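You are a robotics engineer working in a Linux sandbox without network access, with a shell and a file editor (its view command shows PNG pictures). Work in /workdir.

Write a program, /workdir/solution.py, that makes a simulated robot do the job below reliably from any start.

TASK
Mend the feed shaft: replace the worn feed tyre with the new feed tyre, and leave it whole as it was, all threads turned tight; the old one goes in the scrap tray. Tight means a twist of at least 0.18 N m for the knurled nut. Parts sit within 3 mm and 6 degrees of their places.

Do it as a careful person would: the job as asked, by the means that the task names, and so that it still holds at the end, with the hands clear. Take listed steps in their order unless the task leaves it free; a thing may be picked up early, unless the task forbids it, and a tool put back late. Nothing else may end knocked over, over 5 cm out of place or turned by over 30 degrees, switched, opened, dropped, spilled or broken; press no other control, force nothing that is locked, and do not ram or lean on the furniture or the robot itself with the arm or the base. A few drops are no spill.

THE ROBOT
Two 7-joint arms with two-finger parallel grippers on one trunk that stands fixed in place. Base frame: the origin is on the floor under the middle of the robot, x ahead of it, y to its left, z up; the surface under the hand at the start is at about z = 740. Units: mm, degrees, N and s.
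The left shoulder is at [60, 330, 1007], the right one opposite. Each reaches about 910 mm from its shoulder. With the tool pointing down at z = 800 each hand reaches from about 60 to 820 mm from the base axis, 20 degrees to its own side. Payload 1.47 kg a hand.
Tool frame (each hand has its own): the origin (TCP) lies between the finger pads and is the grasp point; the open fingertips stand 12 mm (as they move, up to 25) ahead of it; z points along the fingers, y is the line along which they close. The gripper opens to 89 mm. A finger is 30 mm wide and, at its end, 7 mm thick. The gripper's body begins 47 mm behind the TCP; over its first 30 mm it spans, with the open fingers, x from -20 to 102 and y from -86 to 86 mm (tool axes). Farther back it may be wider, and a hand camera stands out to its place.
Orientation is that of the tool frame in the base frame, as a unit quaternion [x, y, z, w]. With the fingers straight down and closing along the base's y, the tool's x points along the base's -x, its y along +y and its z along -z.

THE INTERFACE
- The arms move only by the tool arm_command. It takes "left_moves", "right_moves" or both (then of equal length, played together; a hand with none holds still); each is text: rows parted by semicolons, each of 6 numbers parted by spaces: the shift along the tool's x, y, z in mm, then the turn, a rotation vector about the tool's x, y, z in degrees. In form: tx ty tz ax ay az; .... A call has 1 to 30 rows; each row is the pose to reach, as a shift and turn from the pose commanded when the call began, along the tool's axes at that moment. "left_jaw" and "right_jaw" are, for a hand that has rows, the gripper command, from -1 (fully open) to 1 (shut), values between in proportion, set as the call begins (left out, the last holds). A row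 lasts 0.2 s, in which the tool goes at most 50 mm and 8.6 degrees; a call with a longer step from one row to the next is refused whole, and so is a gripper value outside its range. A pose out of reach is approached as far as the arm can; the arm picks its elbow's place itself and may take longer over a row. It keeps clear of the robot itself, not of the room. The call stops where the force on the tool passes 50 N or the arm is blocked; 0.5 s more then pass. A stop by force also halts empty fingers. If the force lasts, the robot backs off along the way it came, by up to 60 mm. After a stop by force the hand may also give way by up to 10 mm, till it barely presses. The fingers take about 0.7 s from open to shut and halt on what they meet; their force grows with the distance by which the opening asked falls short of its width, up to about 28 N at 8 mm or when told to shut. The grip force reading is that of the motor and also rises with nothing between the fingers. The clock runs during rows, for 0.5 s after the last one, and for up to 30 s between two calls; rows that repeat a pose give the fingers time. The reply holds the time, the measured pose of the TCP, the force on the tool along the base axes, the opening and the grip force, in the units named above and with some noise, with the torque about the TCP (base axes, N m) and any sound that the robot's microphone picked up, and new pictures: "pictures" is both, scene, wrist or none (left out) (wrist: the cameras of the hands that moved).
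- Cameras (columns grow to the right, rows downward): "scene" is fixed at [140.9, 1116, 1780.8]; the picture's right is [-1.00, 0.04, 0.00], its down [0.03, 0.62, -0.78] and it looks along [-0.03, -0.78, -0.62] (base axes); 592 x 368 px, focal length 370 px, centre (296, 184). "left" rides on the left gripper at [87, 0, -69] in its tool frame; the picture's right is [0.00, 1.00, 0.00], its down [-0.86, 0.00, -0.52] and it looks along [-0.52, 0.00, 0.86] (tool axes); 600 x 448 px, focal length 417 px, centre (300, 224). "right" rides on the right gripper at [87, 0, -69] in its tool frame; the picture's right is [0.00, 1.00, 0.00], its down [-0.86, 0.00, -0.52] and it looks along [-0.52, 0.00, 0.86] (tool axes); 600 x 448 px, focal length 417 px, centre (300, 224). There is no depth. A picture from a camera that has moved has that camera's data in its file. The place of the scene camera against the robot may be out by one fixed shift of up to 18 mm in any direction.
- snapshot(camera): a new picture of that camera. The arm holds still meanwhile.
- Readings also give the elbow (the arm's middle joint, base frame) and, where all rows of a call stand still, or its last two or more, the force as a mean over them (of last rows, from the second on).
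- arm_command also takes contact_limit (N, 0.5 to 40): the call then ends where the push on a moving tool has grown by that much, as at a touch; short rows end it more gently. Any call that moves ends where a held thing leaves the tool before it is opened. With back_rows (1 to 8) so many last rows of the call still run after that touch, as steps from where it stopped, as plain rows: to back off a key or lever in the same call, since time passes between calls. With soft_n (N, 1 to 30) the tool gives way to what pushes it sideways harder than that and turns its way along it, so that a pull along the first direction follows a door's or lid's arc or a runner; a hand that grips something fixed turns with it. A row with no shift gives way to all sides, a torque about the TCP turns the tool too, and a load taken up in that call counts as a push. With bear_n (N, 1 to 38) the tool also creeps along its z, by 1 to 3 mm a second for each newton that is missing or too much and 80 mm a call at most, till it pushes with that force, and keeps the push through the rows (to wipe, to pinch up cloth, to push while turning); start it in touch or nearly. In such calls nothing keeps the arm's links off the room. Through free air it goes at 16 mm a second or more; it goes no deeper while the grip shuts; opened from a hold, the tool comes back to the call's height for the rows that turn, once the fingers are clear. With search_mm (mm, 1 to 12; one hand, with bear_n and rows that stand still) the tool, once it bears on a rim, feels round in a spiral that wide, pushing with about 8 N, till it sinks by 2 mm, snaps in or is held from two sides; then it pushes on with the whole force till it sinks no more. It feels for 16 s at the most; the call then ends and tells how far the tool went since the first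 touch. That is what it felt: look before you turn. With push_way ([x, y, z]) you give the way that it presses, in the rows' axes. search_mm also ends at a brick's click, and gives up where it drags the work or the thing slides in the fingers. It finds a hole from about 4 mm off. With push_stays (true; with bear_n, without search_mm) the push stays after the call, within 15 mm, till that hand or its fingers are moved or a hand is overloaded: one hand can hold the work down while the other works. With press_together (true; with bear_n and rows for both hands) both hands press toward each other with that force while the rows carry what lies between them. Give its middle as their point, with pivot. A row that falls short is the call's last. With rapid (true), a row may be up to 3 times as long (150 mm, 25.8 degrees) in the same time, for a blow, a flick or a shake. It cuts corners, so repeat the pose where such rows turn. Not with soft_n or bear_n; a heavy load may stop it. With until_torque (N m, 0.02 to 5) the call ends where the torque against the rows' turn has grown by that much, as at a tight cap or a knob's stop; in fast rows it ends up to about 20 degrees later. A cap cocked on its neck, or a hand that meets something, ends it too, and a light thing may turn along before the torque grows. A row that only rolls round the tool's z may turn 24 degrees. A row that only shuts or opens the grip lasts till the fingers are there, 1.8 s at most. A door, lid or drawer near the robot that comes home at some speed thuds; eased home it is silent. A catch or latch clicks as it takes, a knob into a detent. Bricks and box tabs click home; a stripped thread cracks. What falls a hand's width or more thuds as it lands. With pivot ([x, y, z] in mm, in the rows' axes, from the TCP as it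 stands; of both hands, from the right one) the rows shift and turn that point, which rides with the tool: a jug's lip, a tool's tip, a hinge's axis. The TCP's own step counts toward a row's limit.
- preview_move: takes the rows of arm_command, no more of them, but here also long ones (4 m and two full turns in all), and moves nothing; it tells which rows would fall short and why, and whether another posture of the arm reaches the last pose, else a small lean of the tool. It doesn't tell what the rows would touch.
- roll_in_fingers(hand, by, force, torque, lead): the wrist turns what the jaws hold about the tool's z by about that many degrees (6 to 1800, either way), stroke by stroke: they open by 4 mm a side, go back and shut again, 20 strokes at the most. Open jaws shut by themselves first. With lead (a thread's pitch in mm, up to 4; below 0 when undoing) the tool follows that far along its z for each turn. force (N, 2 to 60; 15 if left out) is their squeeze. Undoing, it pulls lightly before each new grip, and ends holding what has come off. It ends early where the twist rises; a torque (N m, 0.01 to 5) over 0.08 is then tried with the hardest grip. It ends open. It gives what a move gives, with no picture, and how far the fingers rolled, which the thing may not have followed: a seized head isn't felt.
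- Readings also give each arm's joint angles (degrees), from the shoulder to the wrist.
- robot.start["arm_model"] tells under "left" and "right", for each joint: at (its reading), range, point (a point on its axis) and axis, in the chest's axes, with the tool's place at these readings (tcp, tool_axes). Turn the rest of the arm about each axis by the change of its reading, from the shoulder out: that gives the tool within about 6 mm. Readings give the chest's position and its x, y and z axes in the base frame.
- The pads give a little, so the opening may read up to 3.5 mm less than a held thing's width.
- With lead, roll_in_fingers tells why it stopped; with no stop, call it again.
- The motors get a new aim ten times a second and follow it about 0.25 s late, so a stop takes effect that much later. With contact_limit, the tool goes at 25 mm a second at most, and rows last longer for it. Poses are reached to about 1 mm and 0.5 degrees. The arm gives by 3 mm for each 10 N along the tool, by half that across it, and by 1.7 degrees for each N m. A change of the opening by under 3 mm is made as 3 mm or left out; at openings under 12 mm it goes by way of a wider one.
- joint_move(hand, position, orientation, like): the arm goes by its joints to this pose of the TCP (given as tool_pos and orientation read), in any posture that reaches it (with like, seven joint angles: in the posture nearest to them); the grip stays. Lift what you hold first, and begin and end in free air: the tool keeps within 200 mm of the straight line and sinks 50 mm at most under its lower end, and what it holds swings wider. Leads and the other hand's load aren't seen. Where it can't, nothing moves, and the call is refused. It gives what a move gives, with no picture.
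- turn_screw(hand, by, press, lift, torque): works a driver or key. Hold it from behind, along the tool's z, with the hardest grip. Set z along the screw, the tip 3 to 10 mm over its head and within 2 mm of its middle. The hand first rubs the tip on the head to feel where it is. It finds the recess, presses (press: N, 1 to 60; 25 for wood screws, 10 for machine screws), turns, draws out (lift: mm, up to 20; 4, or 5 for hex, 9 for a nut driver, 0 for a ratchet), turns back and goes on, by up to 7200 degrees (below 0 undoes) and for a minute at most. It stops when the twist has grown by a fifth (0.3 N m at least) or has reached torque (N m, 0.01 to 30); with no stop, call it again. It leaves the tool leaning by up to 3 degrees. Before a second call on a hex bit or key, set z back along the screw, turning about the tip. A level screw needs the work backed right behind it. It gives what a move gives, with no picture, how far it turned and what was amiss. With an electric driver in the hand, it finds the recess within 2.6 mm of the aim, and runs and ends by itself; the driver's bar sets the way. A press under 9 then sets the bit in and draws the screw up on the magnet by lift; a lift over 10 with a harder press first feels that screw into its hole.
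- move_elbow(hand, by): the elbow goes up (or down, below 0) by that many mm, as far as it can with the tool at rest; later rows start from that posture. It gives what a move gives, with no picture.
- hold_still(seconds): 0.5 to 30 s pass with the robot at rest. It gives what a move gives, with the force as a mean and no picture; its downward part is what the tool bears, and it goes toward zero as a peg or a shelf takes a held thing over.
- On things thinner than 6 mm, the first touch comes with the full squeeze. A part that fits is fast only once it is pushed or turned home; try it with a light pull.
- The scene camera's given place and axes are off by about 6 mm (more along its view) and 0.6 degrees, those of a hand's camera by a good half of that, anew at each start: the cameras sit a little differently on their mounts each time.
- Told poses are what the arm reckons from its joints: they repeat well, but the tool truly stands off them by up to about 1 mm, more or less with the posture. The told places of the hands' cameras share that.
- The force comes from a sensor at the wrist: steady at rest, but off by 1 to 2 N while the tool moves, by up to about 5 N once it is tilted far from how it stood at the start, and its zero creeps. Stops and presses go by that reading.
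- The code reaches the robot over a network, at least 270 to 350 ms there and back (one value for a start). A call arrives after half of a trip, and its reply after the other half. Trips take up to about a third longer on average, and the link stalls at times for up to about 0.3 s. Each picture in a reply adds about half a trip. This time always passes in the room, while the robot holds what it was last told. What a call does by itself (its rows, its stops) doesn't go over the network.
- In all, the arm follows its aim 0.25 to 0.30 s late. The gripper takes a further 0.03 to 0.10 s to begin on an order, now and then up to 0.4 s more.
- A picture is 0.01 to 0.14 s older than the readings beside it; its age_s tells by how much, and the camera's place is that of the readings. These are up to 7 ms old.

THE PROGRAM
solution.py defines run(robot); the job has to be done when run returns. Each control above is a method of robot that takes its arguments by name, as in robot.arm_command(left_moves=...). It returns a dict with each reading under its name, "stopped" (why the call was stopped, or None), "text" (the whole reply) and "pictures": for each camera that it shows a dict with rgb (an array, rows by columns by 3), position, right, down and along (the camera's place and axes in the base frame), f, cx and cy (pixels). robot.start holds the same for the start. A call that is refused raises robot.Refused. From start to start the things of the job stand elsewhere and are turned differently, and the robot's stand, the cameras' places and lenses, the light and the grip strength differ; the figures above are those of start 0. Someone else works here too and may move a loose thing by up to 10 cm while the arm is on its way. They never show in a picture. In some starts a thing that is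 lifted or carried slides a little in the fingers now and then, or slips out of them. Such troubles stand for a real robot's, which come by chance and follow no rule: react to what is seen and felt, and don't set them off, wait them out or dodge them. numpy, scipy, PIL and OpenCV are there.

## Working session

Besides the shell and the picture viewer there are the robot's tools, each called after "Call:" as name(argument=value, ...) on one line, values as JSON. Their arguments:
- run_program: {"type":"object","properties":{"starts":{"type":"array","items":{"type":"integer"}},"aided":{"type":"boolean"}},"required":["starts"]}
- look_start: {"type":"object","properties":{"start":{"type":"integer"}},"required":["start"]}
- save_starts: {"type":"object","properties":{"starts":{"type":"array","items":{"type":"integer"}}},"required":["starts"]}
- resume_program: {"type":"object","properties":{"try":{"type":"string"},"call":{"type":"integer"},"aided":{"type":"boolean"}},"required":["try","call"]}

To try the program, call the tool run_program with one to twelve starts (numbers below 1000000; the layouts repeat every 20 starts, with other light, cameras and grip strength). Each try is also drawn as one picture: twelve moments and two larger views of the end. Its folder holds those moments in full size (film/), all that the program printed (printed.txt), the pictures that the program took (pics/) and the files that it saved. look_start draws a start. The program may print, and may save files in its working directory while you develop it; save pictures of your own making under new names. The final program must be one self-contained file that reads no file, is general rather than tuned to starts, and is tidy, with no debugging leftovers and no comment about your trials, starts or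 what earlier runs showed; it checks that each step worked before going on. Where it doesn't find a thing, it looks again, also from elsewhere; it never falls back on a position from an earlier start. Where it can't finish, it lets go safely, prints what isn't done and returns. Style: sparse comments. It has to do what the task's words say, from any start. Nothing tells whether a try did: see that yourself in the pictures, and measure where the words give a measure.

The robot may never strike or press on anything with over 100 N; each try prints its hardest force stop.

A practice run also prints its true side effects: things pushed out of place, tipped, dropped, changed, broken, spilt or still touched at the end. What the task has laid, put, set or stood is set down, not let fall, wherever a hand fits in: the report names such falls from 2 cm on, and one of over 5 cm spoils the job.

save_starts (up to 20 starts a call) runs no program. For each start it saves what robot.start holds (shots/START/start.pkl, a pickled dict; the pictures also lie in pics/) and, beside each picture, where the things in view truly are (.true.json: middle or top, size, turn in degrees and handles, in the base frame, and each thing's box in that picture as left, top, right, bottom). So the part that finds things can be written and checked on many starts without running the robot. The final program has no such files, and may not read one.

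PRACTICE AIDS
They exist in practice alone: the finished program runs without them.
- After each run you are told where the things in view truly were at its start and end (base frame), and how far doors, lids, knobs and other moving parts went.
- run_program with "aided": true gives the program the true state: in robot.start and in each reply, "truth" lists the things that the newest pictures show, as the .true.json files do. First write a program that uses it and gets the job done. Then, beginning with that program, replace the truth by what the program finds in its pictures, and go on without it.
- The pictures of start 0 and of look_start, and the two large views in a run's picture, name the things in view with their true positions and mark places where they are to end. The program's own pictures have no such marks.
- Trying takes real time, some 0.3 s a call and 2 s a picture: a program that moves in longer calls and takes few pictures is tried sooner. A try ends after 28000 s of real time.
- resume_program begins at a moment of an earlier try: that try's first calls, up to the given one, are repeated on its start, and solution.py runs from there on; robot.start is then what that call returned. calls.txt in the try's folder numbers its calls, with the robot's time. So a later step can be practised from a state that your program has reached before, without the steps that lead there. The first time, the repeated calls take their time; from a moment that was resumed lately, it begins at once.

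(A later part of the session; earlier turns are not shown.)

```bash
cd /workdir && cat src/b_arm.py
```

```text
class Aim(NamedTuple):
    """A pose of the TCP. At yaw 0 the camera faces the robot; a positive tilt dips the camera."""
    p: np.ndarray
    yaw: float
    tilt: float = 0.0

    @property
    def R(self):
        return turn(UP * self.yaw) @ turn([0, -self.tilt, 0]) @ np.diag([-1.0, 1.0, -1.0])

    @property
    def frame(self):
        return Frame(self.p, self.R)

    def shifted(self, by):
        return self._replace(p=self.p + by)

    def at_height(self, z):
        return self._replace(p=np.array([*self.p[:2], z]))


def aim_for(point, in_tool, yaw, tilt=0.0):
    """The aim that brings a point of the tool frame to a point of the room."""
    aim = Aim(np.asarray(point, float), yaw, tilt)
    return aim.shifted(-aim.R @ in_tool)


class Grasp(NamedTuple):
    """Where a part's middle goes in the tool frame, how the hand is turned, and the opening on the part."""
    point: np.ndarray
    yaw: float
    tilt: float
    width: float
    gape: float = GAPE

    def aim(self, pose):
        return aim_for(pose.p, self.point, self.yaw, self.tilt)


def hand_hull(width):
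    """Points on the outside of the hand and the wrist, in the tool frame."""
    boxes = [box * side for box in finger_boxes(width) for side in ([1, 1, 1], [1, -1, 1])]
    boxes += [([-30, -56, -80], [30, 56, -47]), ([-40, -56, -180], [40, 56, -80]), ([-59, -28, -122], [-40, 28, -80]),
              ([30, -17, -130], [107, 17, -64]), ([-65, -65, -300], [65, 65, -180])]
    points = []
    for low, high in boxes:
        inside = grid(*(np.linspace(a, b, int(abs(b - a) / 8) + 2) for a, b in zip(low, high)))
        points.append(inside[((inside == low) | (inside == high)).any(1)])
    return np.vstack(points)


class Arm:
    def __init__(self, robot, side):
        self.robot, self.side = robot, side
        self.sign = 1 if side == "left" else -1
        self.shoulder = np.array([60.0, 330.0 * self.sign])
        self.mount, self.white, self.calibrated, self.strained = np.zeros(6), None, False, False
        self.held = self.held_width = self.seen = self.correction = None
        self.read(robot.start)
        self.resync()
        self.first_view = self.view(robot.start["pictures"][side])
        self.white = self.first_view.white

    def read(self, reply):
        x, y, z, w = reply[self.side + "_orientation"]
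        half = np.array([x, y, z])
        R = turn(unit(half) * 2 * np.degrees(np.arctan2(np.linalg.norm(half), w)))
        self.tool = Frame(np.array(reply[self.side + "_tool_pos"], float), R)
        self.force = np.array(reply[self.side + "_wrist_force"], float)
        self.twist = reply[self.side + "_wrist_torque"][2]
        self.width = reply[self.side + "_grip_width"]
        self.joints = reply[self.side + "_joint angles"]
        self.wrist = self.joints[6]
        return reply

    def resync(self):
        """Takes the measured pose for the commanded one. The yaw counts whole turns, as the wrist does."""
        R = self.tool.R
        yaw = bearing([R[1, 1], -R[0, 1]])
        tilt = np.degrees(np.arctan2(-R[2, 0], -R[2, 2]))
        near = self.azimuth(self.tool.p) + self.sign * (180 + self.wrist)
        self.aim = Aim(self.tool.p, near + wrap(yaw - near), tilt)
        self.commanded = self.tool

    def azimuth(self, point):
        return bearing(point[:2] - self.shoulder)

    def yaw_at(self, point, yaw=None):
        """The given yaw as the wrist can have it there; by default an easy one."""
        middle = self.azimuth(point) + 180 * self.sign
        return middle - 140 * self.sign if yaw is None else middle + wrap(yaw - middle)

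    def over(self, point, z=CRUISE, reach=660.0):
        """An upright aim over the point, or as near to that as the arm gets."""
        way = np.asarray(point[:2]) - self.shoulder
        xy = self.shoulder + unit(way) * np.clip(np.linalg.norm(way), 260.0, reach)
        return Aim(np.array([*xy, z]), self.yaw_at(xy))

    def forearm(self, aim):
        """Points on the forearm's middle line, for the ways in which the arm may set its elbow."""
        elbow = np.r_[(aim.p[:2] + self.shoulder) / 2, 1050.0]
        wrists = aim.frame.out(np.array([76 * turn(UP * angle)[0] - 247 * UP for angle in range(0, 360, 30)]))
        wrists = wrists[np.argsort(np.linalg.norm(wrists - elbow, axis=1))[:7]]
        return np.linspace(wrists, elbow, 12).reshape(-1, 3)

    def steps(self, path, step, swing):
        aims, a = [], self.aim
        for b in path:
            angle = np.hypot(b.yaw - a.yaw, b.tilt - a.tilt)
            n = int(max(np.linalg.norm(b.p - a.p) / step, angle / swing) + 0.999) or 1
            aims += [Aim(*(u + (v - u) * k / n for u, v in zip(a, b))) for k in range(1, n + 1)]
            a = b
        return aims

    def rows(self, rows):
        return {self.side + "_moves": "; ".join(" ".join(f"{v:.3f}" for v in row) for row in rows)}

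    def rows_to(self, aims):
        return self.rows([np.r_[self.commanded.into(a.p), turn_of(self.commanded.R.T @ a.R)] for a in aims])

    def reaches(self, *path):
        try:
            reply = self.robot.preview_move(**self.rows_to(self.steps(path, 400.0, 45.0)))
        except self.robot.Refused:
            return False
        return "fall short" not in reply["text"]

    def command(self, rows, width=None, **options):
        if width is not None:
            options[self.side + "_jaw"] = float(np.clip(1 - width / 44.4, -1, 1))
        try:
            return self.read(self.robot.arm_command(**rows, **options))
        except self.robot.Refused as why:
            self.resync()
            raise Setback(f"a move was refused: {why}") from why

    def check_grip(self):
        part = self.held
        if part and abs(self.width - self.held_width) > 3.5:
            self.held, self.held_width = part if self.width > 9.5 else None, self.width
            self.resync()
            raise Setback(f"the {part.name} {'turned in' if self.held else 'slipped out of'} the fingers")

    def move(self, *path, step=32.0, width=None, touch=None):
        """Goes through the aims. With touch (N) it ends at a contact, and tells whether it did."""
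        aims = self.steps(path, step, 7.5)
        options = {"contact_limit": touch} if touch else {}
        while aims:
            n = max(k for k in range(1, 31) if k <= len(aims) and
                    all(abs(a.yaw - self.aim.yaw) + abs(a.tilt - self.aim.tilt) < 165 for a in aims[:k]))
            chunk, aims = aims[:n], aims[n:]
            reply = self.command(self.rows_to(chunk), width, **options)
            self.check_grip()
            if touch and "as much as was asked" in (reply["stopped"] or ""):
                way = unit(chunk[-1].p - self.aim.p)
                self.aim = chunk[-1]._replace(p=self.aim.p + way * ((self.tool.p - self.aim.p) @ way))
                self.commanded = self.aim.frame
                return True
            self.arrive(chunk[-1], reply)
        return False

    def arrive(self, aim, reply):
        miss, twist = self.tool.p - aim.p, turn_of(self.tool.R @ aim.R.T)
        cut_short = reply["stopped"] or "out of reach" in reply["text"]
        # Rows are relative, so a lasting miss in free air is an error in the reckoned command.
        share = 1.0 if cut_short else 0.35 * (np.linalg.norm(self.force) < 3)
        self.aim, self.commanded = aim, Frame(aim.p + share * miss, turn(share * twist) @ aim.R)
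        if reply["stopped"] or np.linalg.norm(miss) > 6 or np.linalg.norm(twist) > 4:
            if cut_short:
                self.resync()
            self.strained = True
            raise Setback(f"the {self.side} arm fell short of its aim: {reply['stopped'] or 'out of reach'}")

    def jaw(self, width):
        self.command(self.rows([np.zeros(6)]), width)

    def release(self):
        self.held = None
        self.jaw(self.width + GAPE)

    def settle(self, aim, within):
        for _ in range(4):
            self.move(aim, step=15.0)
            if apart(self.tool.p, aim.p) < within:
                break

    def roll(self, degrees, rise, width, swing=23.0, **options):
        """Sets the jaws, then turns about the upright tool (to the left above 0). Tells whether the twist stopped it."""
        n = int(abs(degrees) / swing) + 1
        rows = [np.array([0, 0, -rise, 0, 0, -degrees]) * k / n for k in range(n + 1)]
        reply = self.command(self.rows(rows), width, **options)
        if reply["stopped"]:
            self.resync()
            return True
        self.arrive(Aim(self.aim.p + rise * UP, self.aim.yaw + degrees), reply)
        return False

    def press(self, shifts, **options):
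        """Bears down lightly while going through sideways shifts."""
        rows = [np.r_[shift @ self.commanded.R, 0, 0, 0] for shift in shifts]
        self.command(self.rows(rows), push_way=list(-self.commanded.R[2]), **options)
        self.check_grip()
        self.aim = self.aim._replace(p=self.tool.p)
        self.commanded = self.aim.frame

    @property
    def grip(self):
        """The held part's pose in the tool frame."""
        return self.seen.carry(self.correction)

    def regard(self, view):
        """Follows a slide of the held part; tells whether it is seen."""
        seen = find_in_hand(self.held, view, self.seen)
        self.seen = seen or self.seen
        return seen is not None

    def underside(self):
        return self.tool.out(self.grip.p)[2] - self.held.height / 2

    def view(self, picture):
        return View(picture, self.tool, self.width, self.mount, self.white)

    def look(self):
        return self.view(self.robot.snapshot(camera=self.side)["pictures"][self.side])

    def refold(self):
        """Goes high over the table and takes an easy posture there, with the elbow out."""
        home = self.over(self.aim.p, TABLE + 310, reach=480.0)
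        with suppress(Setback):
            self.move(self.aim._replace(p=home.p), step=45.0)
        half, side = np.radians(home.yaw) / 2, self.sign
        like = [self.azimuth(home.p) + 70 * side, 45, -90 * side, 100, 45 * side, 85, -110]
        with suppress(self.robot.Refused):
            self.read(self.robot.joint_move(hand=self.side, position=list(home.p), like=like,
                                            orientation=[-np.sin(half), np.cos(half), 0.0, 0.0]))
        self.resync()
        self.strained = False

    def rise(self):
        """Lifts the empty hand to where it may move about, and sets it upright."""
        with suppress(Setback):
            if self.aim.p[2] < CRUISE - 5:
                self.move(self.aim.at_height(CRUISE))
        if self.aim.p[2] < SHAFT_TOP + 25:
            self.move(self.aim._replace(p=self.over(self.aim.p, reach=600.0).p))
        with suppress(Setback):
            if abs(self.aim.tilt) > 3:
                self.move(Aim(self.over(self.aim.p, self.aim.p[2]).p, self.aim.yaw))
        shoulder, _, upper_arm, _, forearm, bend, _ = self.joints
        if self.strained or max(abs(shoulder), abs(upper_arm) - 20, abs(forearm) + 15) > 120 or bend < 0:
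            self.refold()

    def park(self):
        rest = np.array([250.0, 520.0 * self.sign, 1080.0])
        if np.linalg.norm(self.aim.p - rest) > 10:
            self.rise()
            self.move(Aim(rest, self.yaw_at(rest)), step=45.0)
```

```bash
cd /workdir && sed -n 1,360p src/c_job.py
```

```text
class Job:
    def __init__(self, robot):
        self.right, self.left = Arm(robot, "right"), Arm(robot, "left")
        self.stack = [WORN, SPACER, DISC, BUSH, NUT]
        self.loose = {}         # poses of the parts that are known to rest off the shaft
        self.seated = {}        # by seat, the gap that the camera read before the part was touched
        self.holder = self.tray = None
        self.failed = []        # aims at which a grasp went wrong
        self.refuted = []       # places at which a close look didn't show the part
        self.tries = 0
        self.cells = grid(np.arange(200.0, 900, 5), np.arange(-600.0, 600, 5), [TABLE])
        self.bare = np.zeros(len(self.cells), bool)

    # ---- finding things

    def use(self, arm):
        (self.left if arm is self.right else self.right).park()
        if self.holder is not None and not arm.calibrated:
            self.calibrate(arm)
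        return arm

    def look_from(self, arm, aim, width):
        arm.rise()
        arm.move(aim._replace(yaw=arm.yaw_at(aim.p, aim.yaw)), step=45.0, width=width)
        return arm.look()

    def sweep(self, near):
        """Views of the whole table from high up, nearest first, and from other places at each try."""
        aside = 40 * min(self.tries, 1) * turn(UP * 137 * self.tries)[:2, 0]
        spots = [np.array([x, y]) for x in (300.0, 470.0) for y in (-420.0, -220.0, -20.0, 180.0, 400.0)]
        spots.sort(key=lambda spot: (spot[1] > 300) != (near[1] > 300) or apart(spot + [120, 0], near) / 1e4)
        for spot in spots:
            arm = self.use(self.left if spot[1] > 300 else self.right)
            aim = arm.over(spot + aside, TABLE + 290)
            yield self.look_from(arm, aim._replace(yaw=arm.sign * max(0.0, arm.sign * aim.yaw - 10)), OPEN)

    def search(self, name, finder, views, near):
        for view in chain(views, self.sweep(near)):
            found = finder(view)
            if found is not None:
                return found
        raise Setback(f"the {name} is nowhere to be seen")

    def map_table(self, view):
        seen = view.sees(self.cells, 6.0)
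        if seen.any():
            self.bare[seen] |= view.sample(view.mask("table"), view.project(self.cells[seen])[:, None])[:, 0] > 0.9

    def find_holder(self, view):
        def plausible(pose):
            if self.holder is not None:
                return apart(pose.p, self.holder.p) < 130
            return DISC.coloured(view, Frame(np.array([*pose.p[:2], DISC.seat]))) > 0.25

        return find_block(holder_body(self.stack, True), view, "slate", plausible)

    def find_tray(self, views, near):
        self.tray = self.search("scrap tray", lambda view: find_block(TRAY, view, "red"), views, near)

    def survey(self):
        views = [self.right.first_view, self.left.first_view]
        for view in views:
            self.map_table(view)
        self.holder = self.search("shaft holder", self.find_holder, views, self.right.aim.p)
        self.find_tray(views, self.holder.p)
        found = [fit_loose(NEW, [view], pose) for view in views for pose in guesses(NEW, view, self.in_work_area)[:4]]
        match, pose = max(found, key=lambda item: item[0], default=(0, None))
        if match > 0.5:
            self.loose[NEW] = pose
        self.use(self.right)
        if NEW not in self.loose:
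            self.locate(NEW)

    def calibrate(self, arm):
        """Fits the camera's mount to views of the holder from several sides."""
        if arm is self.right:
            view = self.look_from(arm, arm.over(self.holder.p, CRUISE + 40), OPEN)
            self.holder, before = self.find_holder(view), self.holder
            if self.holder is None or apart(before.p, self.holder.p) > 25:
                raise Setback("the shaft holder isn't where it seemed to be")
            top = arm.over(self.holder.p, reach=720.0)
            aims = [top._replace(yaw=top.yaw - 130), top._replace(yaw=top.yaw - 65).shifted(40 * UP),
                    aim_for(top.at_height(SHAFT_TOP + 5).p, [0, 0, 60], top.yaw, 30), top]
        else:
            way = unit(self.holder.p[:2] - arm.shoulder)
            top = arm.over(self.holder.p[:2] - 50 * way, reach=600.0)
            aims = [top._replace(yaw=top.yaw - 20), arm.over(top.p[:2] - 70 * way, CRUISE + 70)]
        views = [self.look_from(arm, aim, OPEN) for aim in aims]
        body = holder_body(self.stack, True)
        slack = (6, 6, 0.7, 0, 0, 3) if arm is self.right else (0.5, 0.5, 0.5, 0, 0, 0.5)
        pose, mount = fit_mount(body, views, self.holder, slack)
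        note("calibration", arm.side, mount, pose.p, [edge_match(body, view, pose)[0] for view in views])
        if min(edge_match(body, view, pose)[0] for view in views) < 0.5:
            raise Setback(f"the {arm.side} camera's views of the holder don't agree")
        arm.mount, arm.calibrated = mount, True
        if arm is self.right:
            self.holder = pose
        for view in views:
            self.map_table(view)

    def track_holder(self, view):
        """Updates the holder's pose from a close view; tells whether it is about where it was."""
        body = holder_body(self.stack)
        poses = [Frame(self.holder.p, turn(UP * a) @ self.holder.R) for a in span(9, 3)]
        pose = best_match(body, view, poses, grid(span(6, 1), span(6, 1), [0]))[0][1]
        pose = refine(body, [view], pose, (3, 3, 0, 0, 0, 3), windows=(3, 2, 2))
        matches = [edge_match(shape, view, pose)[0] for shape in (body, Body(block=PLATE, covers=body.covers))]
        note("holder", pose.p, bearing(pose.R[:, 0]), matches)
        if max(matches) > 0.55:
            self.holder = pose
        return max(matches) > 0.55

    def visit_holder(self, swing=0.0):
        """Brings the open right hand over the shaft and returns its view."""
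        for _ in range(3):
            arm = self.use(self.right)
            aim = arm.over(self.holder.p, reach=720.0)
            view = self.look_from(arm, aim._replace(yaw=aim.yaw - swing), 60.0)
            if self.track_holder(view):
                return view
            found = self.search("shaft holder", self.find_holder, [view], self.holder.p)
            self.holder = Frame(np.array([*found.p[:2], self.holder.p[2]]), found.R)
            swing += 35.0
        raise Setback("the shaft holder isn't seen clearly")

    def gap(self, part):
        """Looks how far over its seat the part sits on the shaft; None if it isn't on it."""
        self.stack = [other for other in self.stack if other is not part]
        for swing in (0.0, 60.0):
            self.stack.append(part)
            gap = gap_on_shaft(part, self.visit_holder(swing), self.holder)
            if gap is not None:
                return gap - self.seated.setdefault(part.seat, np.clip(gap, -2, 2))
            self.stack.pop()
        return None

    def in_work_area(self, point, margin):
        """Whether a loose part can be here: on the table, in reach and not in the shaft's way."""
        edge = np.percentile(self.cells[self.bare, 0], 2) if self.bare.any() else 0.0
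        return (edge - 30 - margin < point[0] < self.holder.p[0] + 230 + margin and abs(point[1]) < 700 + margin
                and apart(point, self.holder.p) > 28 - margin)

    def hand_for(self, point):
        return self.use(self.right if apart(point, self.right.shoulder) < 790 or point[1] < 0 else self.left)

    def part_view(self, part, view):
        return view.seeking(part, holder_body(self.stack), self.holder)

    def circle(self, near):
        """Views of a place from four sides."""
        arm = self.hand_for(near)
        top = arm.over(near[:2] + 25 * turn(UP * 137 * self.tries)[:2, 0], CRUISE + 35, reach=620.0)
        for swing in (0, 80, 160, 240):
            yield self.look_from(arm, top._replace(yaw=top.yaw + arm.sign * (swing + 20 * (self.tries % 3))), OPEN)

    def hunt(self, part, near):
        """Searches until two views agree on the part's pose. Returns that and the views that show it best."""
        def plausible(point, margin):
            taken = any(apart(point, pose.p) < other.radius - margin for other, pose in self.loose.items())
            return self.in_work_area(point, margin) and not taken

        def rests(pose):
            height = pose.p[2] - part.depth(pose.R) - TABLE
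            crowded = min(apart(pose.p, thing.p) for thing in (self.holder, self.tray)) < 100
            return -5 < height < (46 if crowded else 14) and plausible(pose.p, 0)

        def merit(pose):
            matches = sorted(likeness(part, view, pose) for view in views)[::-1]
            doubt = 0.15 * (abs(wrap(4 * pose.lean)) > 4) + 0.2 * any(apart(pose.p, p) < 15 for p in self.refuted)
            return np.mean(matches[:2]) + 0.2 * np.maximum(np.array(matches[2:]) - 0.5, 0).sum() - doubt

        views, guessed, found = [], [], []
        for view in chain(self.circle(near), self.sweep(near)):
            view = self.part_view(part, view)
            new = guesses(part, view, plausible)
            pairs = [(view, other, pose) for other in views for pose in new] + [(other, view, pose) for other, pose in guessed]
            views.append(view)
            guessed += [(view, pose) for pose in new]
            for first, second, pose in pairs:
                if unit(first.eye.p - pose.p) @ unit(second.eye.p - pose.p) < 0.985:
                    match, pose = find_again(part, [first, second], pose, 30)
                    if match > 0.55 and rests(pose) and min(likeness(part, v, pose) for v in (first, second)) > 0.48:
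                        found.append(pose)
            found = sorted(found, key=merit)[-5:]
            if found and merit(found[-1]) > (0.72 if len(views) < 4 else 0.6):
                break
        if not found:
            raise Setback(f"the {part.name} is nowhere to be seen")
        pose = found[-1]
        note("hunted", part.name, pose.p, pose.lean, merit(pose), [likeness(part, v, pose) for v in views])
        return pose, sorted(views, key=lambda v: -likeness(part, v, pose))[:2]

    def locate(self, part):
        """Finds a loose part and returns the views that show it."""
        expected, pose = self.loose.pop(part, None), None
        if expected and part.lean(expected.R) < 20:
            arm = self.hand_for(expected.p)
            views = [self.part_view(part, self.look_from(arm, arm.over(expected.p), 70.0))]
            pose = find_standing(part, views[0], expected)
        if pose is None:
            pose, views = self.hunt(part, expected.p if expected else self.holder.p)
        self.loose[part] = pose
        return views

    # ---- room to move

    def headroom(self, points, margin, but=None):
        """How far each point has to rise to be over all known things that are within the margin of it."""
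        def block(pose, half):
            return (abs(pose.into(points)[:, :2]) - half[:2]).max(1)

        def off(pose):
            return np.linalg.norm((points - pose.p)[:, :2], axis=1)

        shaft, body = off(self.holder), holder_body(self.stack)
        things = [(shaft - radius, TABLE + top) for radius, _, top in body.solids + body.covers]
        things += [(block(self.holder, PLATE), TABLE + PLATE[2]),
                   (abs(block(self.tray, TRAY.block) + 2) - 2, TABLE + TRAY.block[2])]
        for part, pose in self.loose.items():
            if part is not but:
                radius = np.hypot(part.radius, part.height / 2 * (pose.lean > 10))
                things.append((off(pose) - radius, pose.p[2] + part.depth(pose.R)))
        return np.max([np.where(side < margin, top - points[:, 2], -np.inf) for side, top in things], 0)

    def forearm_room(self, arm, aim):
        """How far the forearm has to rise to be clear of the shaft."""
        x, y, z = (arm.forearm(aim) - self.on_axis(SHAFT_TOP)).T
        under = FOREARM ** 2 - x * x - y * y
        return (np.sqrt(under[under > 0]) - z[under > 0]).max(initial=-np.inf)

    def fits(self, arm, aim, opening, part):
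        """Whether the arm has room at the aim without leaning over what stands behind the work."""
        points = aim.frame.out(hand_hull(opening))
        behind = max(self.holder.p[0] + 150, aim.p[0] + 60) + 0.7 * (points[:, 2] - TABLE)
        clear = (points[:, 0] < behind) & (self.headroom(points, 2.5, part) < 1)
        return clear.all() and self.forearm_room(arm, aim) < 0

    def from_cells(self, point):
        return np.linalg.norm(self.cells[:, :2] - point[:2], axis=1)

    def free_spots(self, arm, near):
        """Places on the bare table with room for a part and the fingers; near ones far from the edge first."""
        bare = self.bare.reshape(len(np.unique(self.cells[:, 0])), -1).astype(np.uint8)
        bare = cv2.morphologyEx(bare, cv2.MORPH_CLOSE, np.ones((2, 2), np.uint8))
        room = 5 * cv2.distanceTransform(np.pad(bare, 1), cv2.DIST_L2, 5)[1:-1, 1:-1].ravel()
        good = (room > 28) & (self.from_cells(self.holder.p) > 105) & (self.from_cells(self.tray.p) > 110)
        good &= self.cells[:, 0] < self.holder.p[0] + 70
        for reacher in (arm, self.right):
            good &= abs(self.from_cells(reacher.shoulder) - 490) < 180
        for part, pose in self.loose.items():
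            good &= self.from_cells(pose.p) > (90 if part is NEW else 65)
        cost = self.from_cells(near) - np.minimum(room, 45) + 1.5 * np.maximum(self.holder.p[0] - self.cells[:, 0], 0)
        for _ in range(16):
            if not good.any():
                break
            spot = self.cells[good][cost[good].argmin()]
            good &= self.from_cells(spot) > 25
            yield spot

    def yaws(self, arm, point):
        """Yaws for working at a point, easiest first; after repeated setbacks others come first."""
        offsets = np.roll([0, -15, 20, 40, 60, 80, 105, 130, 160, 190, 220, 250], -3 * (self.tries // 3))
        return list(arm.yaw_at(point) + arm.sign * offsets)

    def square_yaws(self, arm, point):
        """Yaws along the sides of the holder and the tray."""
        return [arm.yaw_at(point, bearing(thing.R[:, 0]) + k) for thing in (self.holder, self.tray) for k in range(0, 360, 90)]

    def choose(self, arm, part, pose, grasps):
        """The first of the grasps for which there is room and which the arm reaches, or None."""
        beyond = set()
        for grasp in grasps:
            aim = grasp.aim(pose)
            if (aim.yaw, aim.tilt) not in beyond and self.fits(arm, aim, grasp.width + grasp.gape, part):
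                if any(apart(aim.p, other.p) < 8 and abs(turn_of(aim.R.T @ other.R)).max() < 25 for other in self.failed):
                    continue
                if arm.reaches(aim.at_height(CRUISE), aim):
                    return grasp
                beyond.add((aim.yaw, aim.tilt))
        return None

    def working_grasps(self, part, point):
        """Grasps of a standing part with which the right hand can put it on the shaft."""
        return [Grasp(part.hold(part.tilt), yaw, part.tilt, part.width) for yaw in self.yaws(self.right, point)]

    def any_grasps(self, arm, part):
        """Grasps of a part however it rests, first those with which it can be stood up."""
        pose = self.loose[part]
        axis = pose.R[:, 2]
        lying = abs(axis[2]) < 0.7
        # Each way is a yaw, the opening on the part, and how much higher than usual the fingers may stay.
        high = (part.radius if lying else part.height / 2) - 6
        ways = [(bearing(axis) + k, part.width, high) for k in (0, 180) if abs(axis[2]) < 0.99]
        ways += [(bearing(axis) + k, part.height - 1.5, 2 * part.radius - 12) for k in (90, 270) if abs(axis[2]) < 0.2]
        for yaw in self.yaws(arm, pose.p) + self.square_yaws(arm, pose.p):
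            skew = abs(Aim(UP, yaw).R[:, 1] @ axis)
            if skew < 0.35:
                ways.append((yaw, part.width + 0.7 * skew * part.height, high))
        ranked = []
        for tilt, (yaw, width, high) in product((0.0, 30.0, -50.0), ways):
            R, (ahead, _, up) = Aim(UP, yaw, tilt).R, Aim(UP, 0.0, tilt).R
            left = min(part.lean(Aim(UP, yaw, then).R @ R.T @ pose.R) for then in TILTS)
            shifts = [(aside, 0) for aside in (0, 6, -6, 11, -11)] + [(aside, high) for aside in (0, 6, -6) if high > 4]
            for (aside, rise), gape in product(shifts, (GAPE, 7.0)):
                grasp = Grasp(part.hold(tilt, lying) + aside * ahead - rise * up, arm.yaw_at(pose.p, yaw), tilt, width, gape)
                awkward = abs(aside) + 0.6 * rise - gape + 3 * max(width - part.width - 1, 0)
                ranked.append(((left + 10) // 30, awkward, grasp))
        return [grasp for *_, grasp in sorted(ranked, key=lambda item: item[:2])]

    # ---- holding parts

    def close_on(self, arm, part, pose, width):
        """Grips a part that rests at the pose, and notes how it sits in the hand."""
        arm.jaw(0.0)
        if not min(width, part.width) - 3 < arm.width < width + 3:
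            raise Setback(f"the fingers missed the {part.name}")
        view, on_shaft = arm.look(), part in self.stack
        body = part.threaded(pose.p[2]) if on_shaft else part
        slack = (0.2 if arm.aim.tilt else 1.5, 1.5, 0, 0, 0, 0)
        grip = arm.tool.holds(refine(body, [view], pose, slack, turn(UP * arm.aim.yaw), (5, 3, 2, 2)))
        seen = grip if on_shaft else find_in_hand(part, view, grip) or grip
        # The table tells the part's range better than its size does, so later looks are corrected by as much.
        arm.held, arm.held_width, arm.seen = part, arm.width, seen
        arm.correction = seen.holds(grip) if np.linalg.norm(seen.p - grip.p) < 2.5 else Frame(np.zeros(3))
        self.loose.pop(part, None)

    def pick(self, arm, part, views, grasp):
        pose = self.loose[part]
        aim = grasp.aim(pose)
        arm.move(aim.at_height(CRUISE), aim.shifted((2 * part.depth(pose.R) + 26) * UP), width=grasp.width + grasp.gape)
        close = self.part_view(part, arm.look())
        pose = find_again(part, views + [close], pose, 8)[1]
        note("close", part.name, pose.p, pose.lean, [likeness(part, v, pose) for v in views + [close]])
        if likeness(part, close, pose) < 0.4:
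            self.refuted.append(pose.p)
            raise Setback(f"the {part.name} is no longer where it was")
        planned, self.loose[part], aim = self.loose[part], pose, grasp.aim(pose)
        if part.lean(planned.R.T @ pose.R) > 15:
            raise Setback(f"the {part.name} doesn't lie as it seemed to")
        self.failed.append(aim)
        arm.move(aim.at_height(arm.aim.p[2] - 12))
        if arm.move(aim, step=5.0, touch=4.0):
            if arm.aim.p[2] > aim.p[2] + 4:
                raise Setback(f"the fingers met something on the way to the {part.name}")
            arm.move(arm.aim.shifted(1.5 * UP))
        self.close_on(arm, part, pose, grasp.width)
        self.failed.pop()

    def carry(self, arm, goal):
        """Takes the held part to the goal, as low as the things on the way allow."""
        hull = np.vstack([hand_hull(arm.width), arm.grip.out(arm.held.rims())])
        path = []
        for aim in [arm.aim] + arm.steps([goal.at_height(arm.aim.p[2])], 8.0, 7.0):
            points = aim.frame.out(hull)
            rise = max(self.headroom(points, 16.0).max() + 14, self.forearm_room(arm, aim), TABLE + LOW - points[:, 2].min())
            path.append(aim.shifted(rise * UP))
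        heights = np.array([aim.p[2] for aim in path])
        heights[[0, -1]] = max(heights[0], arm.aim.p[2]), max(heights[-1], goal.p[2])
```

```bash
cd /workdir && sed -n 360,700p src/c_job.py; cat harness.py; cat ed.py; cat tr.sh
```

```text
        heights[[0, -1]] = max(heights[0], arm.aim.p[2]), max(heights[-1], goal.p[2])
        heights = np.minimum(np.maximum.accumulate(heights), np.maximum.accumulate(heights[::-1])[::-1])
        bends = np.r_[1, abs(np.diff(heights, 2)), 1] > 0.3
        arm.move(*(aim.at_height(z) for aim, z, bend in zip(path, heights, bends) if bend), goal)

    def set_down(self, arm, aim):
        """Lowers the held part to the aim and lets go once it bears on something."""
        part = arm.held
        if not arm.move(aim.shifted(-14 * UP), step=3.5, touch=3.0) or arm.aim.p[2] > aim.p[2] + 12:
            self.bare &= self.from_cells(arm.tool.out(arm.grip.p)) > 30
            raise Setback(f"the {part.name} can't be set down there")
        self.loose[part] = arm.tool.carry(arm.grip)
        note("set down", part.name, self.loose[part].p, arm.aim.p[2] - aim.p[2])
        arm.release()
        arm.rise()

    def resting_aim(self, arm, spot, tilt):
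        """An aim at which the held part or the fingers touch down at the spot, or None."""
        tips = grid([-15, 15], [0], [finger_reach(arm.width)]) - arm.grip.p
        R = Aim(spot, 0.0, tilt).R
        pose = Frame(spot + max(arm.held.depth(R @ arm.grip.R), -(tips @ R.T)[:, 2].min()) * UP)
        grasp = self.choose(arm, arm.held, pose, [Grasp(arm.grip.p, yaw, tilt, arm.width) for yaw in self.yaws(arm, spot)])
        return grasp and grasp.aim(pose)

    def put_aside(self, arm):
        """Sets the held part down on a free place of the table, as upright as the hand can."""
        part = arm.held
        best = min(TILTS, key=lambda tilt: part.lean(Aim(UP, 0.0, tilt).R @ arm.grip.R))
        for tilt, spot in product((best, 0.0), self.free_spots(arm, arm.aim.p)):
            pose = Frame(spot + part.height / 2 * UP)
            grasps = self.working_grasps(part, spot)[:5]
            roomy = any(self.fits(self.right, grasp.aim(pose), grasp.width + GAPE, part) for grasp in grasps)
            aim = roomy and self.resting_aim(arm, spot, tilt)
            if aim:
                self.carry(arm, aim.shifted(LOW * UP))
                return self.set_down(arm, aim)
        raise Setback(f"there is no free place for the {part.name}")

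    def drag(self, arm, part):
        """Draws a part toward the open table with the shut fingers' tips on its top. Tells whether it could."""
        def hindrance(way):
            return sum((self.headroom(pose.out(part.rims()) + d * way, 0.0, part) > 3).sum() / d for d in (8, 16, 30))

        pose = self.loose[part]
        top = Frame(pose.p + part.depth(pose.R) * UP)
        tips = product([(0, 0.0), (11, 0.0), (-11, 0.0), (15, 30.0)], self.square_yaws(arm, pose.p) + self.yaws(arm, pose.p))
        touch = self.choose(arm, part, top, [Grasp(np.array([x, 0, finger_reach(0)]), yaw, tilt, 0, 0) for (x, tilt), yaw in tips])
        if touch is None:
            return False
        aim = touch.aim(top)
        ways = [unit((spot - pose.p) * [1, 1, 0]) for spot in self.free_spots(arm, pose.p)]
        ways = [way for way in ways if all(self.fits(arm, aim.shifted(d * way), 0.0, part) for d in (15, 30))]
        if not ways:
            return False
        way = min(ways, key=hindrance)
        note("drag", arm.side, way, hindrance(way), touch.point, touch.yaw, touch.tilt)
        arm.move(aim.at_height(CRUISE), aim.shifted(25 * UP), width=0.0)
        if arm.move(aim.shifted(-6 * UP), step=3.5, touch=2.5):
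            arm.press([3 * k * way for k in range(11)], bear_n=3)
            self.loose[part] = Frame(pose.p + 30 * way, pose.R)
        arm.rise()
        return True

    def shift(self, part, views):
        """Stands a part up, or brings it to where the right hand can take it."""
        pose = self.loose[part]
        arms = [arm for arm in (self.right, self.left) if apart(pose.p, arm.shoulder) < 830]
        for arm in arms:
            self.use(arm).rise()
            grasp = self.choose(arm, part, pose, self.any_grasps(arm, part))
            if grasp:
                note("shift", arm.side, np.round(grasp.point, 1), *np.round(grasp[1:], 1))
                self.pick(arm, part, views, grasp)
                return self.put_aside(arm)
        if not any(self.drag(self.use(arm), part) for arm in arms):
            raise Setback(f"neither hand can get at the {part.name}")

    def fetch(self, part):
        """Ends with the part standing in the right hand."""
        for _ in range(6):
            views = self.locate(part)
            pose = self.loose[part]
            if pose.lean < 8 and apart(pose.p, self.right.shoulder) < 790:
                grasp = self.choose(self.use(self.right), part, pose, self.working_grasps(part, pose.p))
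                if grasp:
                    return self.pick(self.right, part, views, grasp)
            self.shift(part, views)
        raise Setback(f"the {part.name} won't stand up")

    # ---- on the shaft

    def on_axis(self, z):
        return np.array([*self.holder.p[:2], z])

    def surround(self, part, gap):
        """Lowers the open fingers round the top part and returns its pose."""
        arm, z = self.right, part.seat + gap * (gap > 1.5)

        def aim():
            return aim_for(self.on_axis(z), part.hold(part.tilt), arm.yaw_at(self.holder.p), part.tilt)

        arm.move(aim().shifted(max(SHAFT_TOP - z + part.height / 2 + 10, 30) * UP), width=part.width + GAPE)
        if not self.track_holder(arm.look()):
            raise Setback("the shaft holder has moved")
        arm.move(aim().at_height(arm.aim.p[2] - 5))
        if arm.move(aim(), step=5.0, touch=6.0) and arm.aim.p[2] > aim().p[2] + 3:
            raise Setback(f"the fingers met something on the way to the {part.name}")
        return Frame(self.on_axis(z))

    def wind(self, wrist):
        """Turns the open hand to about this wrist angle and centres it on the nut. Returns the nut's gap."""
        arm = self.right
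        arm.roll(arm.wrist - wrist, 0.0, NUT.width + 12)
        view = arm.look()
        gap = gap_on_shaft(NUT, view, self.holder) if self.track_holder(view) else None
        if gap is None:
            raise Setback("the knurled nut isn't seen on the shaft")
        arm.move(aim_for(self.on_axis(NUT.seat + gap), NUT.hold(0.0), arm.aim.yaw))
        return gap

    def unscrew(self):
        """Turns the nut until a light pull lifts it, and returns its pose."""
        arm = self.right
        for _ in range(12):
            gap = self.wind(155.0)
            if gap < 2:
                arm.roll(30.0, 0.1, 0.0, swing=6.0)
            sweep = arm.wrist + 155.0
            if arm.roll(sweep, PITCH * sweep / 360, 0.0, until_torque=0.25):
                raise Setback("the knurled nut turns too hard")
            if gap + PITCH * sweep / 360 > THREAD - 1:
                before = arm.tool.p[2]
                arm.move(arm.aim.at_height(before + 2.8))
                note("pull", arm.tool.p[2] - before)
                if arm.tool.p[2] > before + 1.4:
                    return Frame(arm.tool.out(NUT.hold(0.0)))
        raise Setback("the knurled nut doesn't come off")

    def take_off(self, part, gap):
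        arm, pose = self.right, self.surround(part, gap)
        self.close_on(arm, part, self.unscrew() if part is NUT else pose, part.width)
        self.stack.remove(part)
        if arm.move(arm.aim.shifted((SHAFT_TOP + 14 - arm.underside()) * UP), step=2.0 if part is NUT else 5.0, touch=6.0):
            raise Setback(f"the {part.name} sticks on the shaft")

    def shaft_aim(self, z):
        """The aim that holds the part upright on the shaft's axis with its underside at z."""
        arm = self.right
        axis = arm.grip.R[:, 2] * -np.sign(arm.grip.R[2, 2])
        tilt = np.degrees(np.arctan2(-axis[0], -axis[2]))
        return aim_for(self.on_axis(z + arm.held.height / 2), arm.grip.p, arm.yaw_at(self.holder.p), tilt)

    def thread_on(self, part):
        """Puts the held part over the shaft's tip."""
        arm = self.right
        hover = self.shaft_aim(SHAFT_TOP + (14 if part.tilt else 30))
        self.carry(arm, hover)
        view = arm.look()
        if not arm.regard(view) or not self.track_holder(view):
            raise Setback(f"the {part.name} and the shaft aren't both seen")
        aim = self.shaft_aim(SHAFT_TOP + 3)
        if abs(aim.tilt - part.tilt) > 8 or abs(arm.grip.p - part.hold(part.tilt)).max() > 8:
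            raise Setback(f"the {part.name} has slid too far in the fingers")
        arm.settle(aim, 0.35)
        if arm.move(self.shaft_aim(SHAFT_TOP - 5), step=1.6, touch=3.0):
            note("RIM", arm.tool.out(arm.grip.p) - self.holder.p)
            arm.press(np.zeros((2, 3)), bear_n=5, search_mm=3)
            if arm.underside() > SHAFT_TOP - 2.5:
                raise Setback(f"the {part.name} didn't go over the shaft")
            self.felt_shaft(arm.tool.out(arm.grip.p))

    def felt_shaft(self, point):
        self.holder = Frame(np.r_[point[:2], self.holder.p[2]], self.holder.R)

    def centre_in_play(self):
        """Feels the held part's play round the shaft, just over where it stands, and goes to the middle of it."""
        arm = self.right
        z = arm.underside() + 3
        for way in np.eye(3)[:2]:
            ends = []
            for side in (2.2, -2.2):
                arm.move(self.shaft_aim(z).shifted(side * way), step=1.5)
                ends.append(arm.tool.out(arm.grip.p) - self.holder.p)
            note("play", (ends[0] - ends[1]) @ way, np.mean(ends, 0) @ way)
            self.felt_shaft(self.holder.p + way * (np.mean(ends, 0) @ way))
        arm.settle(self.shaft_aim(z), 0.25)

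    def slide_down(self, part):
        """Lowers the held part to its seat. It may catch on the shoulder under the thread."""
        arm = self.right
        seat = part.seat - part.height / 2 + THREAD * (part is NUT)
        for k in range(10):
            arm.move(self.shaft_aim(seat - 5), step=2.0 if part is NUT else 5.0, touch=4.0)
            note("lowered", part.name, arm.underside() - seat)
            if arm.underside() < seat + 3:
                break
            if k % 3 == 0 and arm.underside() < SHAFT_TOP - 8:
                self.centre_in_play()
            else:
                circle = [min(0.3 + 0.07 * n, 1.1) * turn(UP * 50 * n)[0] for n in range(14)]
                arm.press(circle + [np.zeros(3)], bear_n=2)
        self.stack = [other for other in self.stack if other is not part] + [part]
        arm.release()

    def run_down(self):
        """Turns the nut until it binds, and tells whether it is down then."""
        arm = self.right
        for _ in range(12):
            gap = self.wind(-155.0)
            sweep = 155.0 - arm.wrist
            if arm.roll(-sweep, -PITCH * sweep / 360 - 0.3, 0.0, swing=12.0 if gap < 3 else 23.0, until_torque=0.1):
                return gap < 4
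        return False

    def tighten(self):
        """Turns the nut slowly up to the twist, then by small steps until the resting wrist reads it."""
        arm = self.right
        arm.jaw(NUT.width + 12)
        self.wind(-90.0)
        rest = arm.twist
        arm.jaw(0.0)
        for _ in range(3):
            if arm.roll(-45.0, -0.15, 0.0, swing=2.0, until_torque=TIGHT - 0.04):
                break
        for _ in range(8):
            arm.roll(-3.0, 0.0, 0.0, swing=1.5)
            note("twist", arm.twist - rest)
            if arm.twist - rest > TIGHT:
                return arm.jaw(NUT.width + 12)
        raise Setback("the knurled nut doesn't get tight")

    # ---- the steps

    def strip(self, part):
        gap = self.gap(part)
        if gap is None:
            self.locate(part)
        else:
            self.take_off(part, gap)
            self.put_aside(self.right)

    def is_scrapped(self):
        self.find_tray(self.locate(WORN), self.tray.p)
        pose = self.loose[WORN]
        return abs(self.tray.into(pose.p)[:2]).max() < 45 and pose.p[2] < TABLE + 30

    def scrap(self):
        arm = self.right
        gap = None if WORN in self.loose else self.gap(WORN)
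        if gap is not None:
            self.take_off(WORN, gap)
        elif self.is_scrapped():
            return
        else:
            self.fetch(WORN)
        aim = self.resting_aim(arm, self.tray.p + 4 * UP, arm.aim.tilt)
        if aim is None:
            raise Setback("there is no way into the scrap tray")
        self.carry(arm, aim.shifted(LOW * UP))
        self.set_down(arm, aim)
        if not self.is_scrapped():
            raise Setback("the worn feed tyre isn't in the scrap tray")

    def fit(self, part):
        gap = None if part in self.loose else self.gap(part)
        limit = 2.5 + THREAD * (part is NUT)
        if gap is None:
            self.fetch(part)
            self.thread_on(part)
        elif gap > limit:
            self.close_on(self.right, part, self.surround(part, gap), part.width)
        else:
            return gap
        self.slide_down(part)
        gap = self.gap(part)
        if gap is None or gap > limit:
            raise Setback(f"the {part.name} isn't on its seat")
        return gap

    def screw_on(self):
        self.surround(NUT, self.fit(NUT))
        if not self.run_down():
            self.right.jaw(NUT.width + 12)
            self.strip(NUT)
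            raise Setback("the knurled nut didn't run down its thread")
        self.tighten()
        gap = self.gap(NUT)
        if gap is None or gap > 2.5:
            raise Setback("the knurled nut isn't down")

    def steps(self):
        yield "find the shaft, the tray and the new tyre", self.survey
        for part in (NUT, BUSH, DISC, SPACER):
            yield f"take off the {part.name}", partial(self.strip, part)
        yield "put the worn feed tyre in the scrap tray", self.scrap
        for part in (NEW, SPACER, DISC, BUSH):
            yield f"fit the {part.name}", partial(self.fit, part)
        yield "screw the knurled nut on tight", self.screw_on

    def recover(self):
        """Sets down what is held and lifts the hands clear."""
        for arm in (self.right, self.left):
            if arm.held:
                middle = arm.tool.out(arm.grip.p)
                if apart(middle, self.holder.p) < 5 and arm.underside() < SHAFT_TOP - 3:
                    self.slide_down(arm.held)
                else:
                    self.put_aside(arm)
            if arm.aim.p[2] < CRUISE - 5:
                arm.jaw(arm.width + 8)
            arm.rise()

    def attempt(self, step):
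        for self.tries in range(8):
            try:
                if self.tries:
                    self.recover()
                step()
                return True
            except Setback as why:
                print(f"setback: {why}")
        return False

    def withdraw(self):
        self.recover()
        self.right.park()
        self.left.park()


def run(robot):
    job = Job(robot)
    steps = list(job.steps())
    while steps and job.attempt(steps[0][1]):
        steps.pop(0)
    if not job.attempt(job.withdraw):
        steps.append(("clear the hands", None))
    print("not done: " + "; ".join(name for name, _ in steps) if steps else "the feed shaft is mended")
# development wrapper: logs calls, pictures and (if aided) the truth
import sys,pickle,time,traceback,importlib.util,numpy as np
np.set_printoptions(suppress=True,linewidth=250,precision=2)
def load(path):
    sp=importlib.util.spec_from_file_location('sol',path); m=importlib.util.module_from_spec(sp); sp.loader.exec_module(m); return m
import builtins
TR=[]
def print(*a,**k): TR.append(' '.join(str(x) for x in a))
class Wrap:
    def __init__(s,r):
        s._r=r; s.start=r.start; s.Refused=r.Refused; s.log=[]; s.last=dict(r.start); s.n=0; s.job=None; s.states={}; s.T={}
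    def __getattr__(s,name):
        def call(**kw):
            t=time.time(); out=getattr(s._r,name)(**kw); s.n+=1
            fr=[f.name for f in traceback.extract_stack()[:-1] if 'sol_' in f.filename and f.name not in('run','attempt','command','<genexpr>','<lambda>')]
            tag='>'.join(fr[-3:])
            if name=='snapshot':
                h=kw['camera']; s.log.append(dict(n=s.n,tag=f'{s.n} '+'>'.join(fr[-3:-1]),hand=h,pic=out['pictures'][h],pos=s.last[h+'_tool_pos'],quat=s.last[h+'_orientation'],w=s.last[h+'_grip_width'],truth=out.get('truth'),mount=getattr(s.job,h).mount.copy(),white=getattr(s.job,h).white,holder=s.job.holder and tuple(s.job.holder),stack=[p.name for p in s.job.stack],held=getattr(s.job,h).held and (getattr(s.job,h).held.name,tuple(getattr(s.job,h).grip))))
                ch=''
                for t_ in out.get('truth') or []:
                    if 'centre' in t_:
                        v=(t_['centre'],t_.get('tilt'),t_['yaw'] if 'holder' in t_['name'] else None)
                        if s.T.get(t_['name'])!=v and t_['name'] in s.T: ch+=f" [{t_['name']} {v[0]} tilt {v[1]} yaw {t_['yaw']}]"
                        s.T[t_['name']]=v
                print(f'{s.n:4d} look#{len(s.log)-1} {h} {tag}{ch}')
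            elif name=='preview_move':
                if 'fall short' in out['text']: print(f'{s.n:4d} preview {out["text"][:130]}')
            else:
                s.last.update(out); h='left' if 'left_moves' in kw or kw.get('hand')=='left' else 'right'
                ex=' | '.join(l for l in out['text'].split('\n') if not l.startswith(('left_','right_','chest','t:','right joints','left joints')))
                if 'as much as was asked' in ex and 'force' in ex: ex='TOUCH '+ex[11:18]+(' heard' if 'heard' in ex else '')
                print(f"{s.n:4d} {out['t']:6.1f} ({time.time()-t:4.1f}) {h[0]} {tag} {out[h+'_tool_pos']} F{out[h+'_wrist_force']} Tz {out[h+'_wrist_torque'][2]} w{out[h+'_grip_width']} q{[int(q) for q in out[h+'_joint angles']]} {ex[:260]}")
            return out
        return call
def make(robot,path):
    m=load(path); w=Wrap(robot)
    def note(*a):
        if len(a)==2 and isinstance(a[1],dict): return
        print('       *',*[np.round(x,2) if isinstance(x,(float,list,np.floating)) else x for x in a])
    m.note=note
    def say(*a): builtins.print(f'[{w.n} t{w.last["t"]:.0f}]',*a); print('!!!!!!',*a)
    m.print=say
    init=m.Job.__init__
    def init2(self,*a): w.job=self; init(self,*a)
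    m.Job.__init__=init2
    return m,w
def run(robot,path,body=None):
    m,w=make(robot,path); t0=time.time()
    try: (body or (lambda m,w:m.run(w)))(m,w)
    except Exception: traceback.print_exc(file=sys.stdout)
    open('trace.txt','w').write('\n'.join(TR)+'\n')
    pickle.dump(w.log,open('log.pkl','wb')); builtins.print('real %.0f s, sim %.0f s, %d calls'%(time.time()-t0,w.last['t'],w.n))
def sub(s,a,b):
    assert s.count(a)==1,(a,s.count(a)); return s.replace(a,b)
def between(s,a,b,new):
    i=s.index(a); j=s.index(b,i); return s[:i]+new+s[j:]
class F:
    def __init__(s,n): s.p='/workdir/src/'+{'a':'a_vision.py','b':'b_arm.py','c':'c_job.py'}[n]; s.s=open(s.p).read()
    def sub(s,a,b): s.s=sub(s.s,a,b); return s
    def between(s,a,b,new): s.s=between(s.s,a,b,new); return s
    def save(s): open(s.p,'w').write(s.s)
#!/bin/bash
# tr.sh run from to : compact trace
awk -v a=$2 -v b=$3 '$1 ~ /^[0-9]+$/ {n=$1} n>=a && n<=b' runs/$1/trace.txt | sed 's/; the commanded pose.*//; s/ ([ 0-9.]*) / /; s/ Tz [-0-9.]*//; s/  */ /g; s/approached as far as the arm can//' | if [ -z "$4" ]; then sed 's/ q\[[^]]*\]//; s/ F\[[^]]*\]//'; else cat; fi | cut -c1-${5:-170}
```

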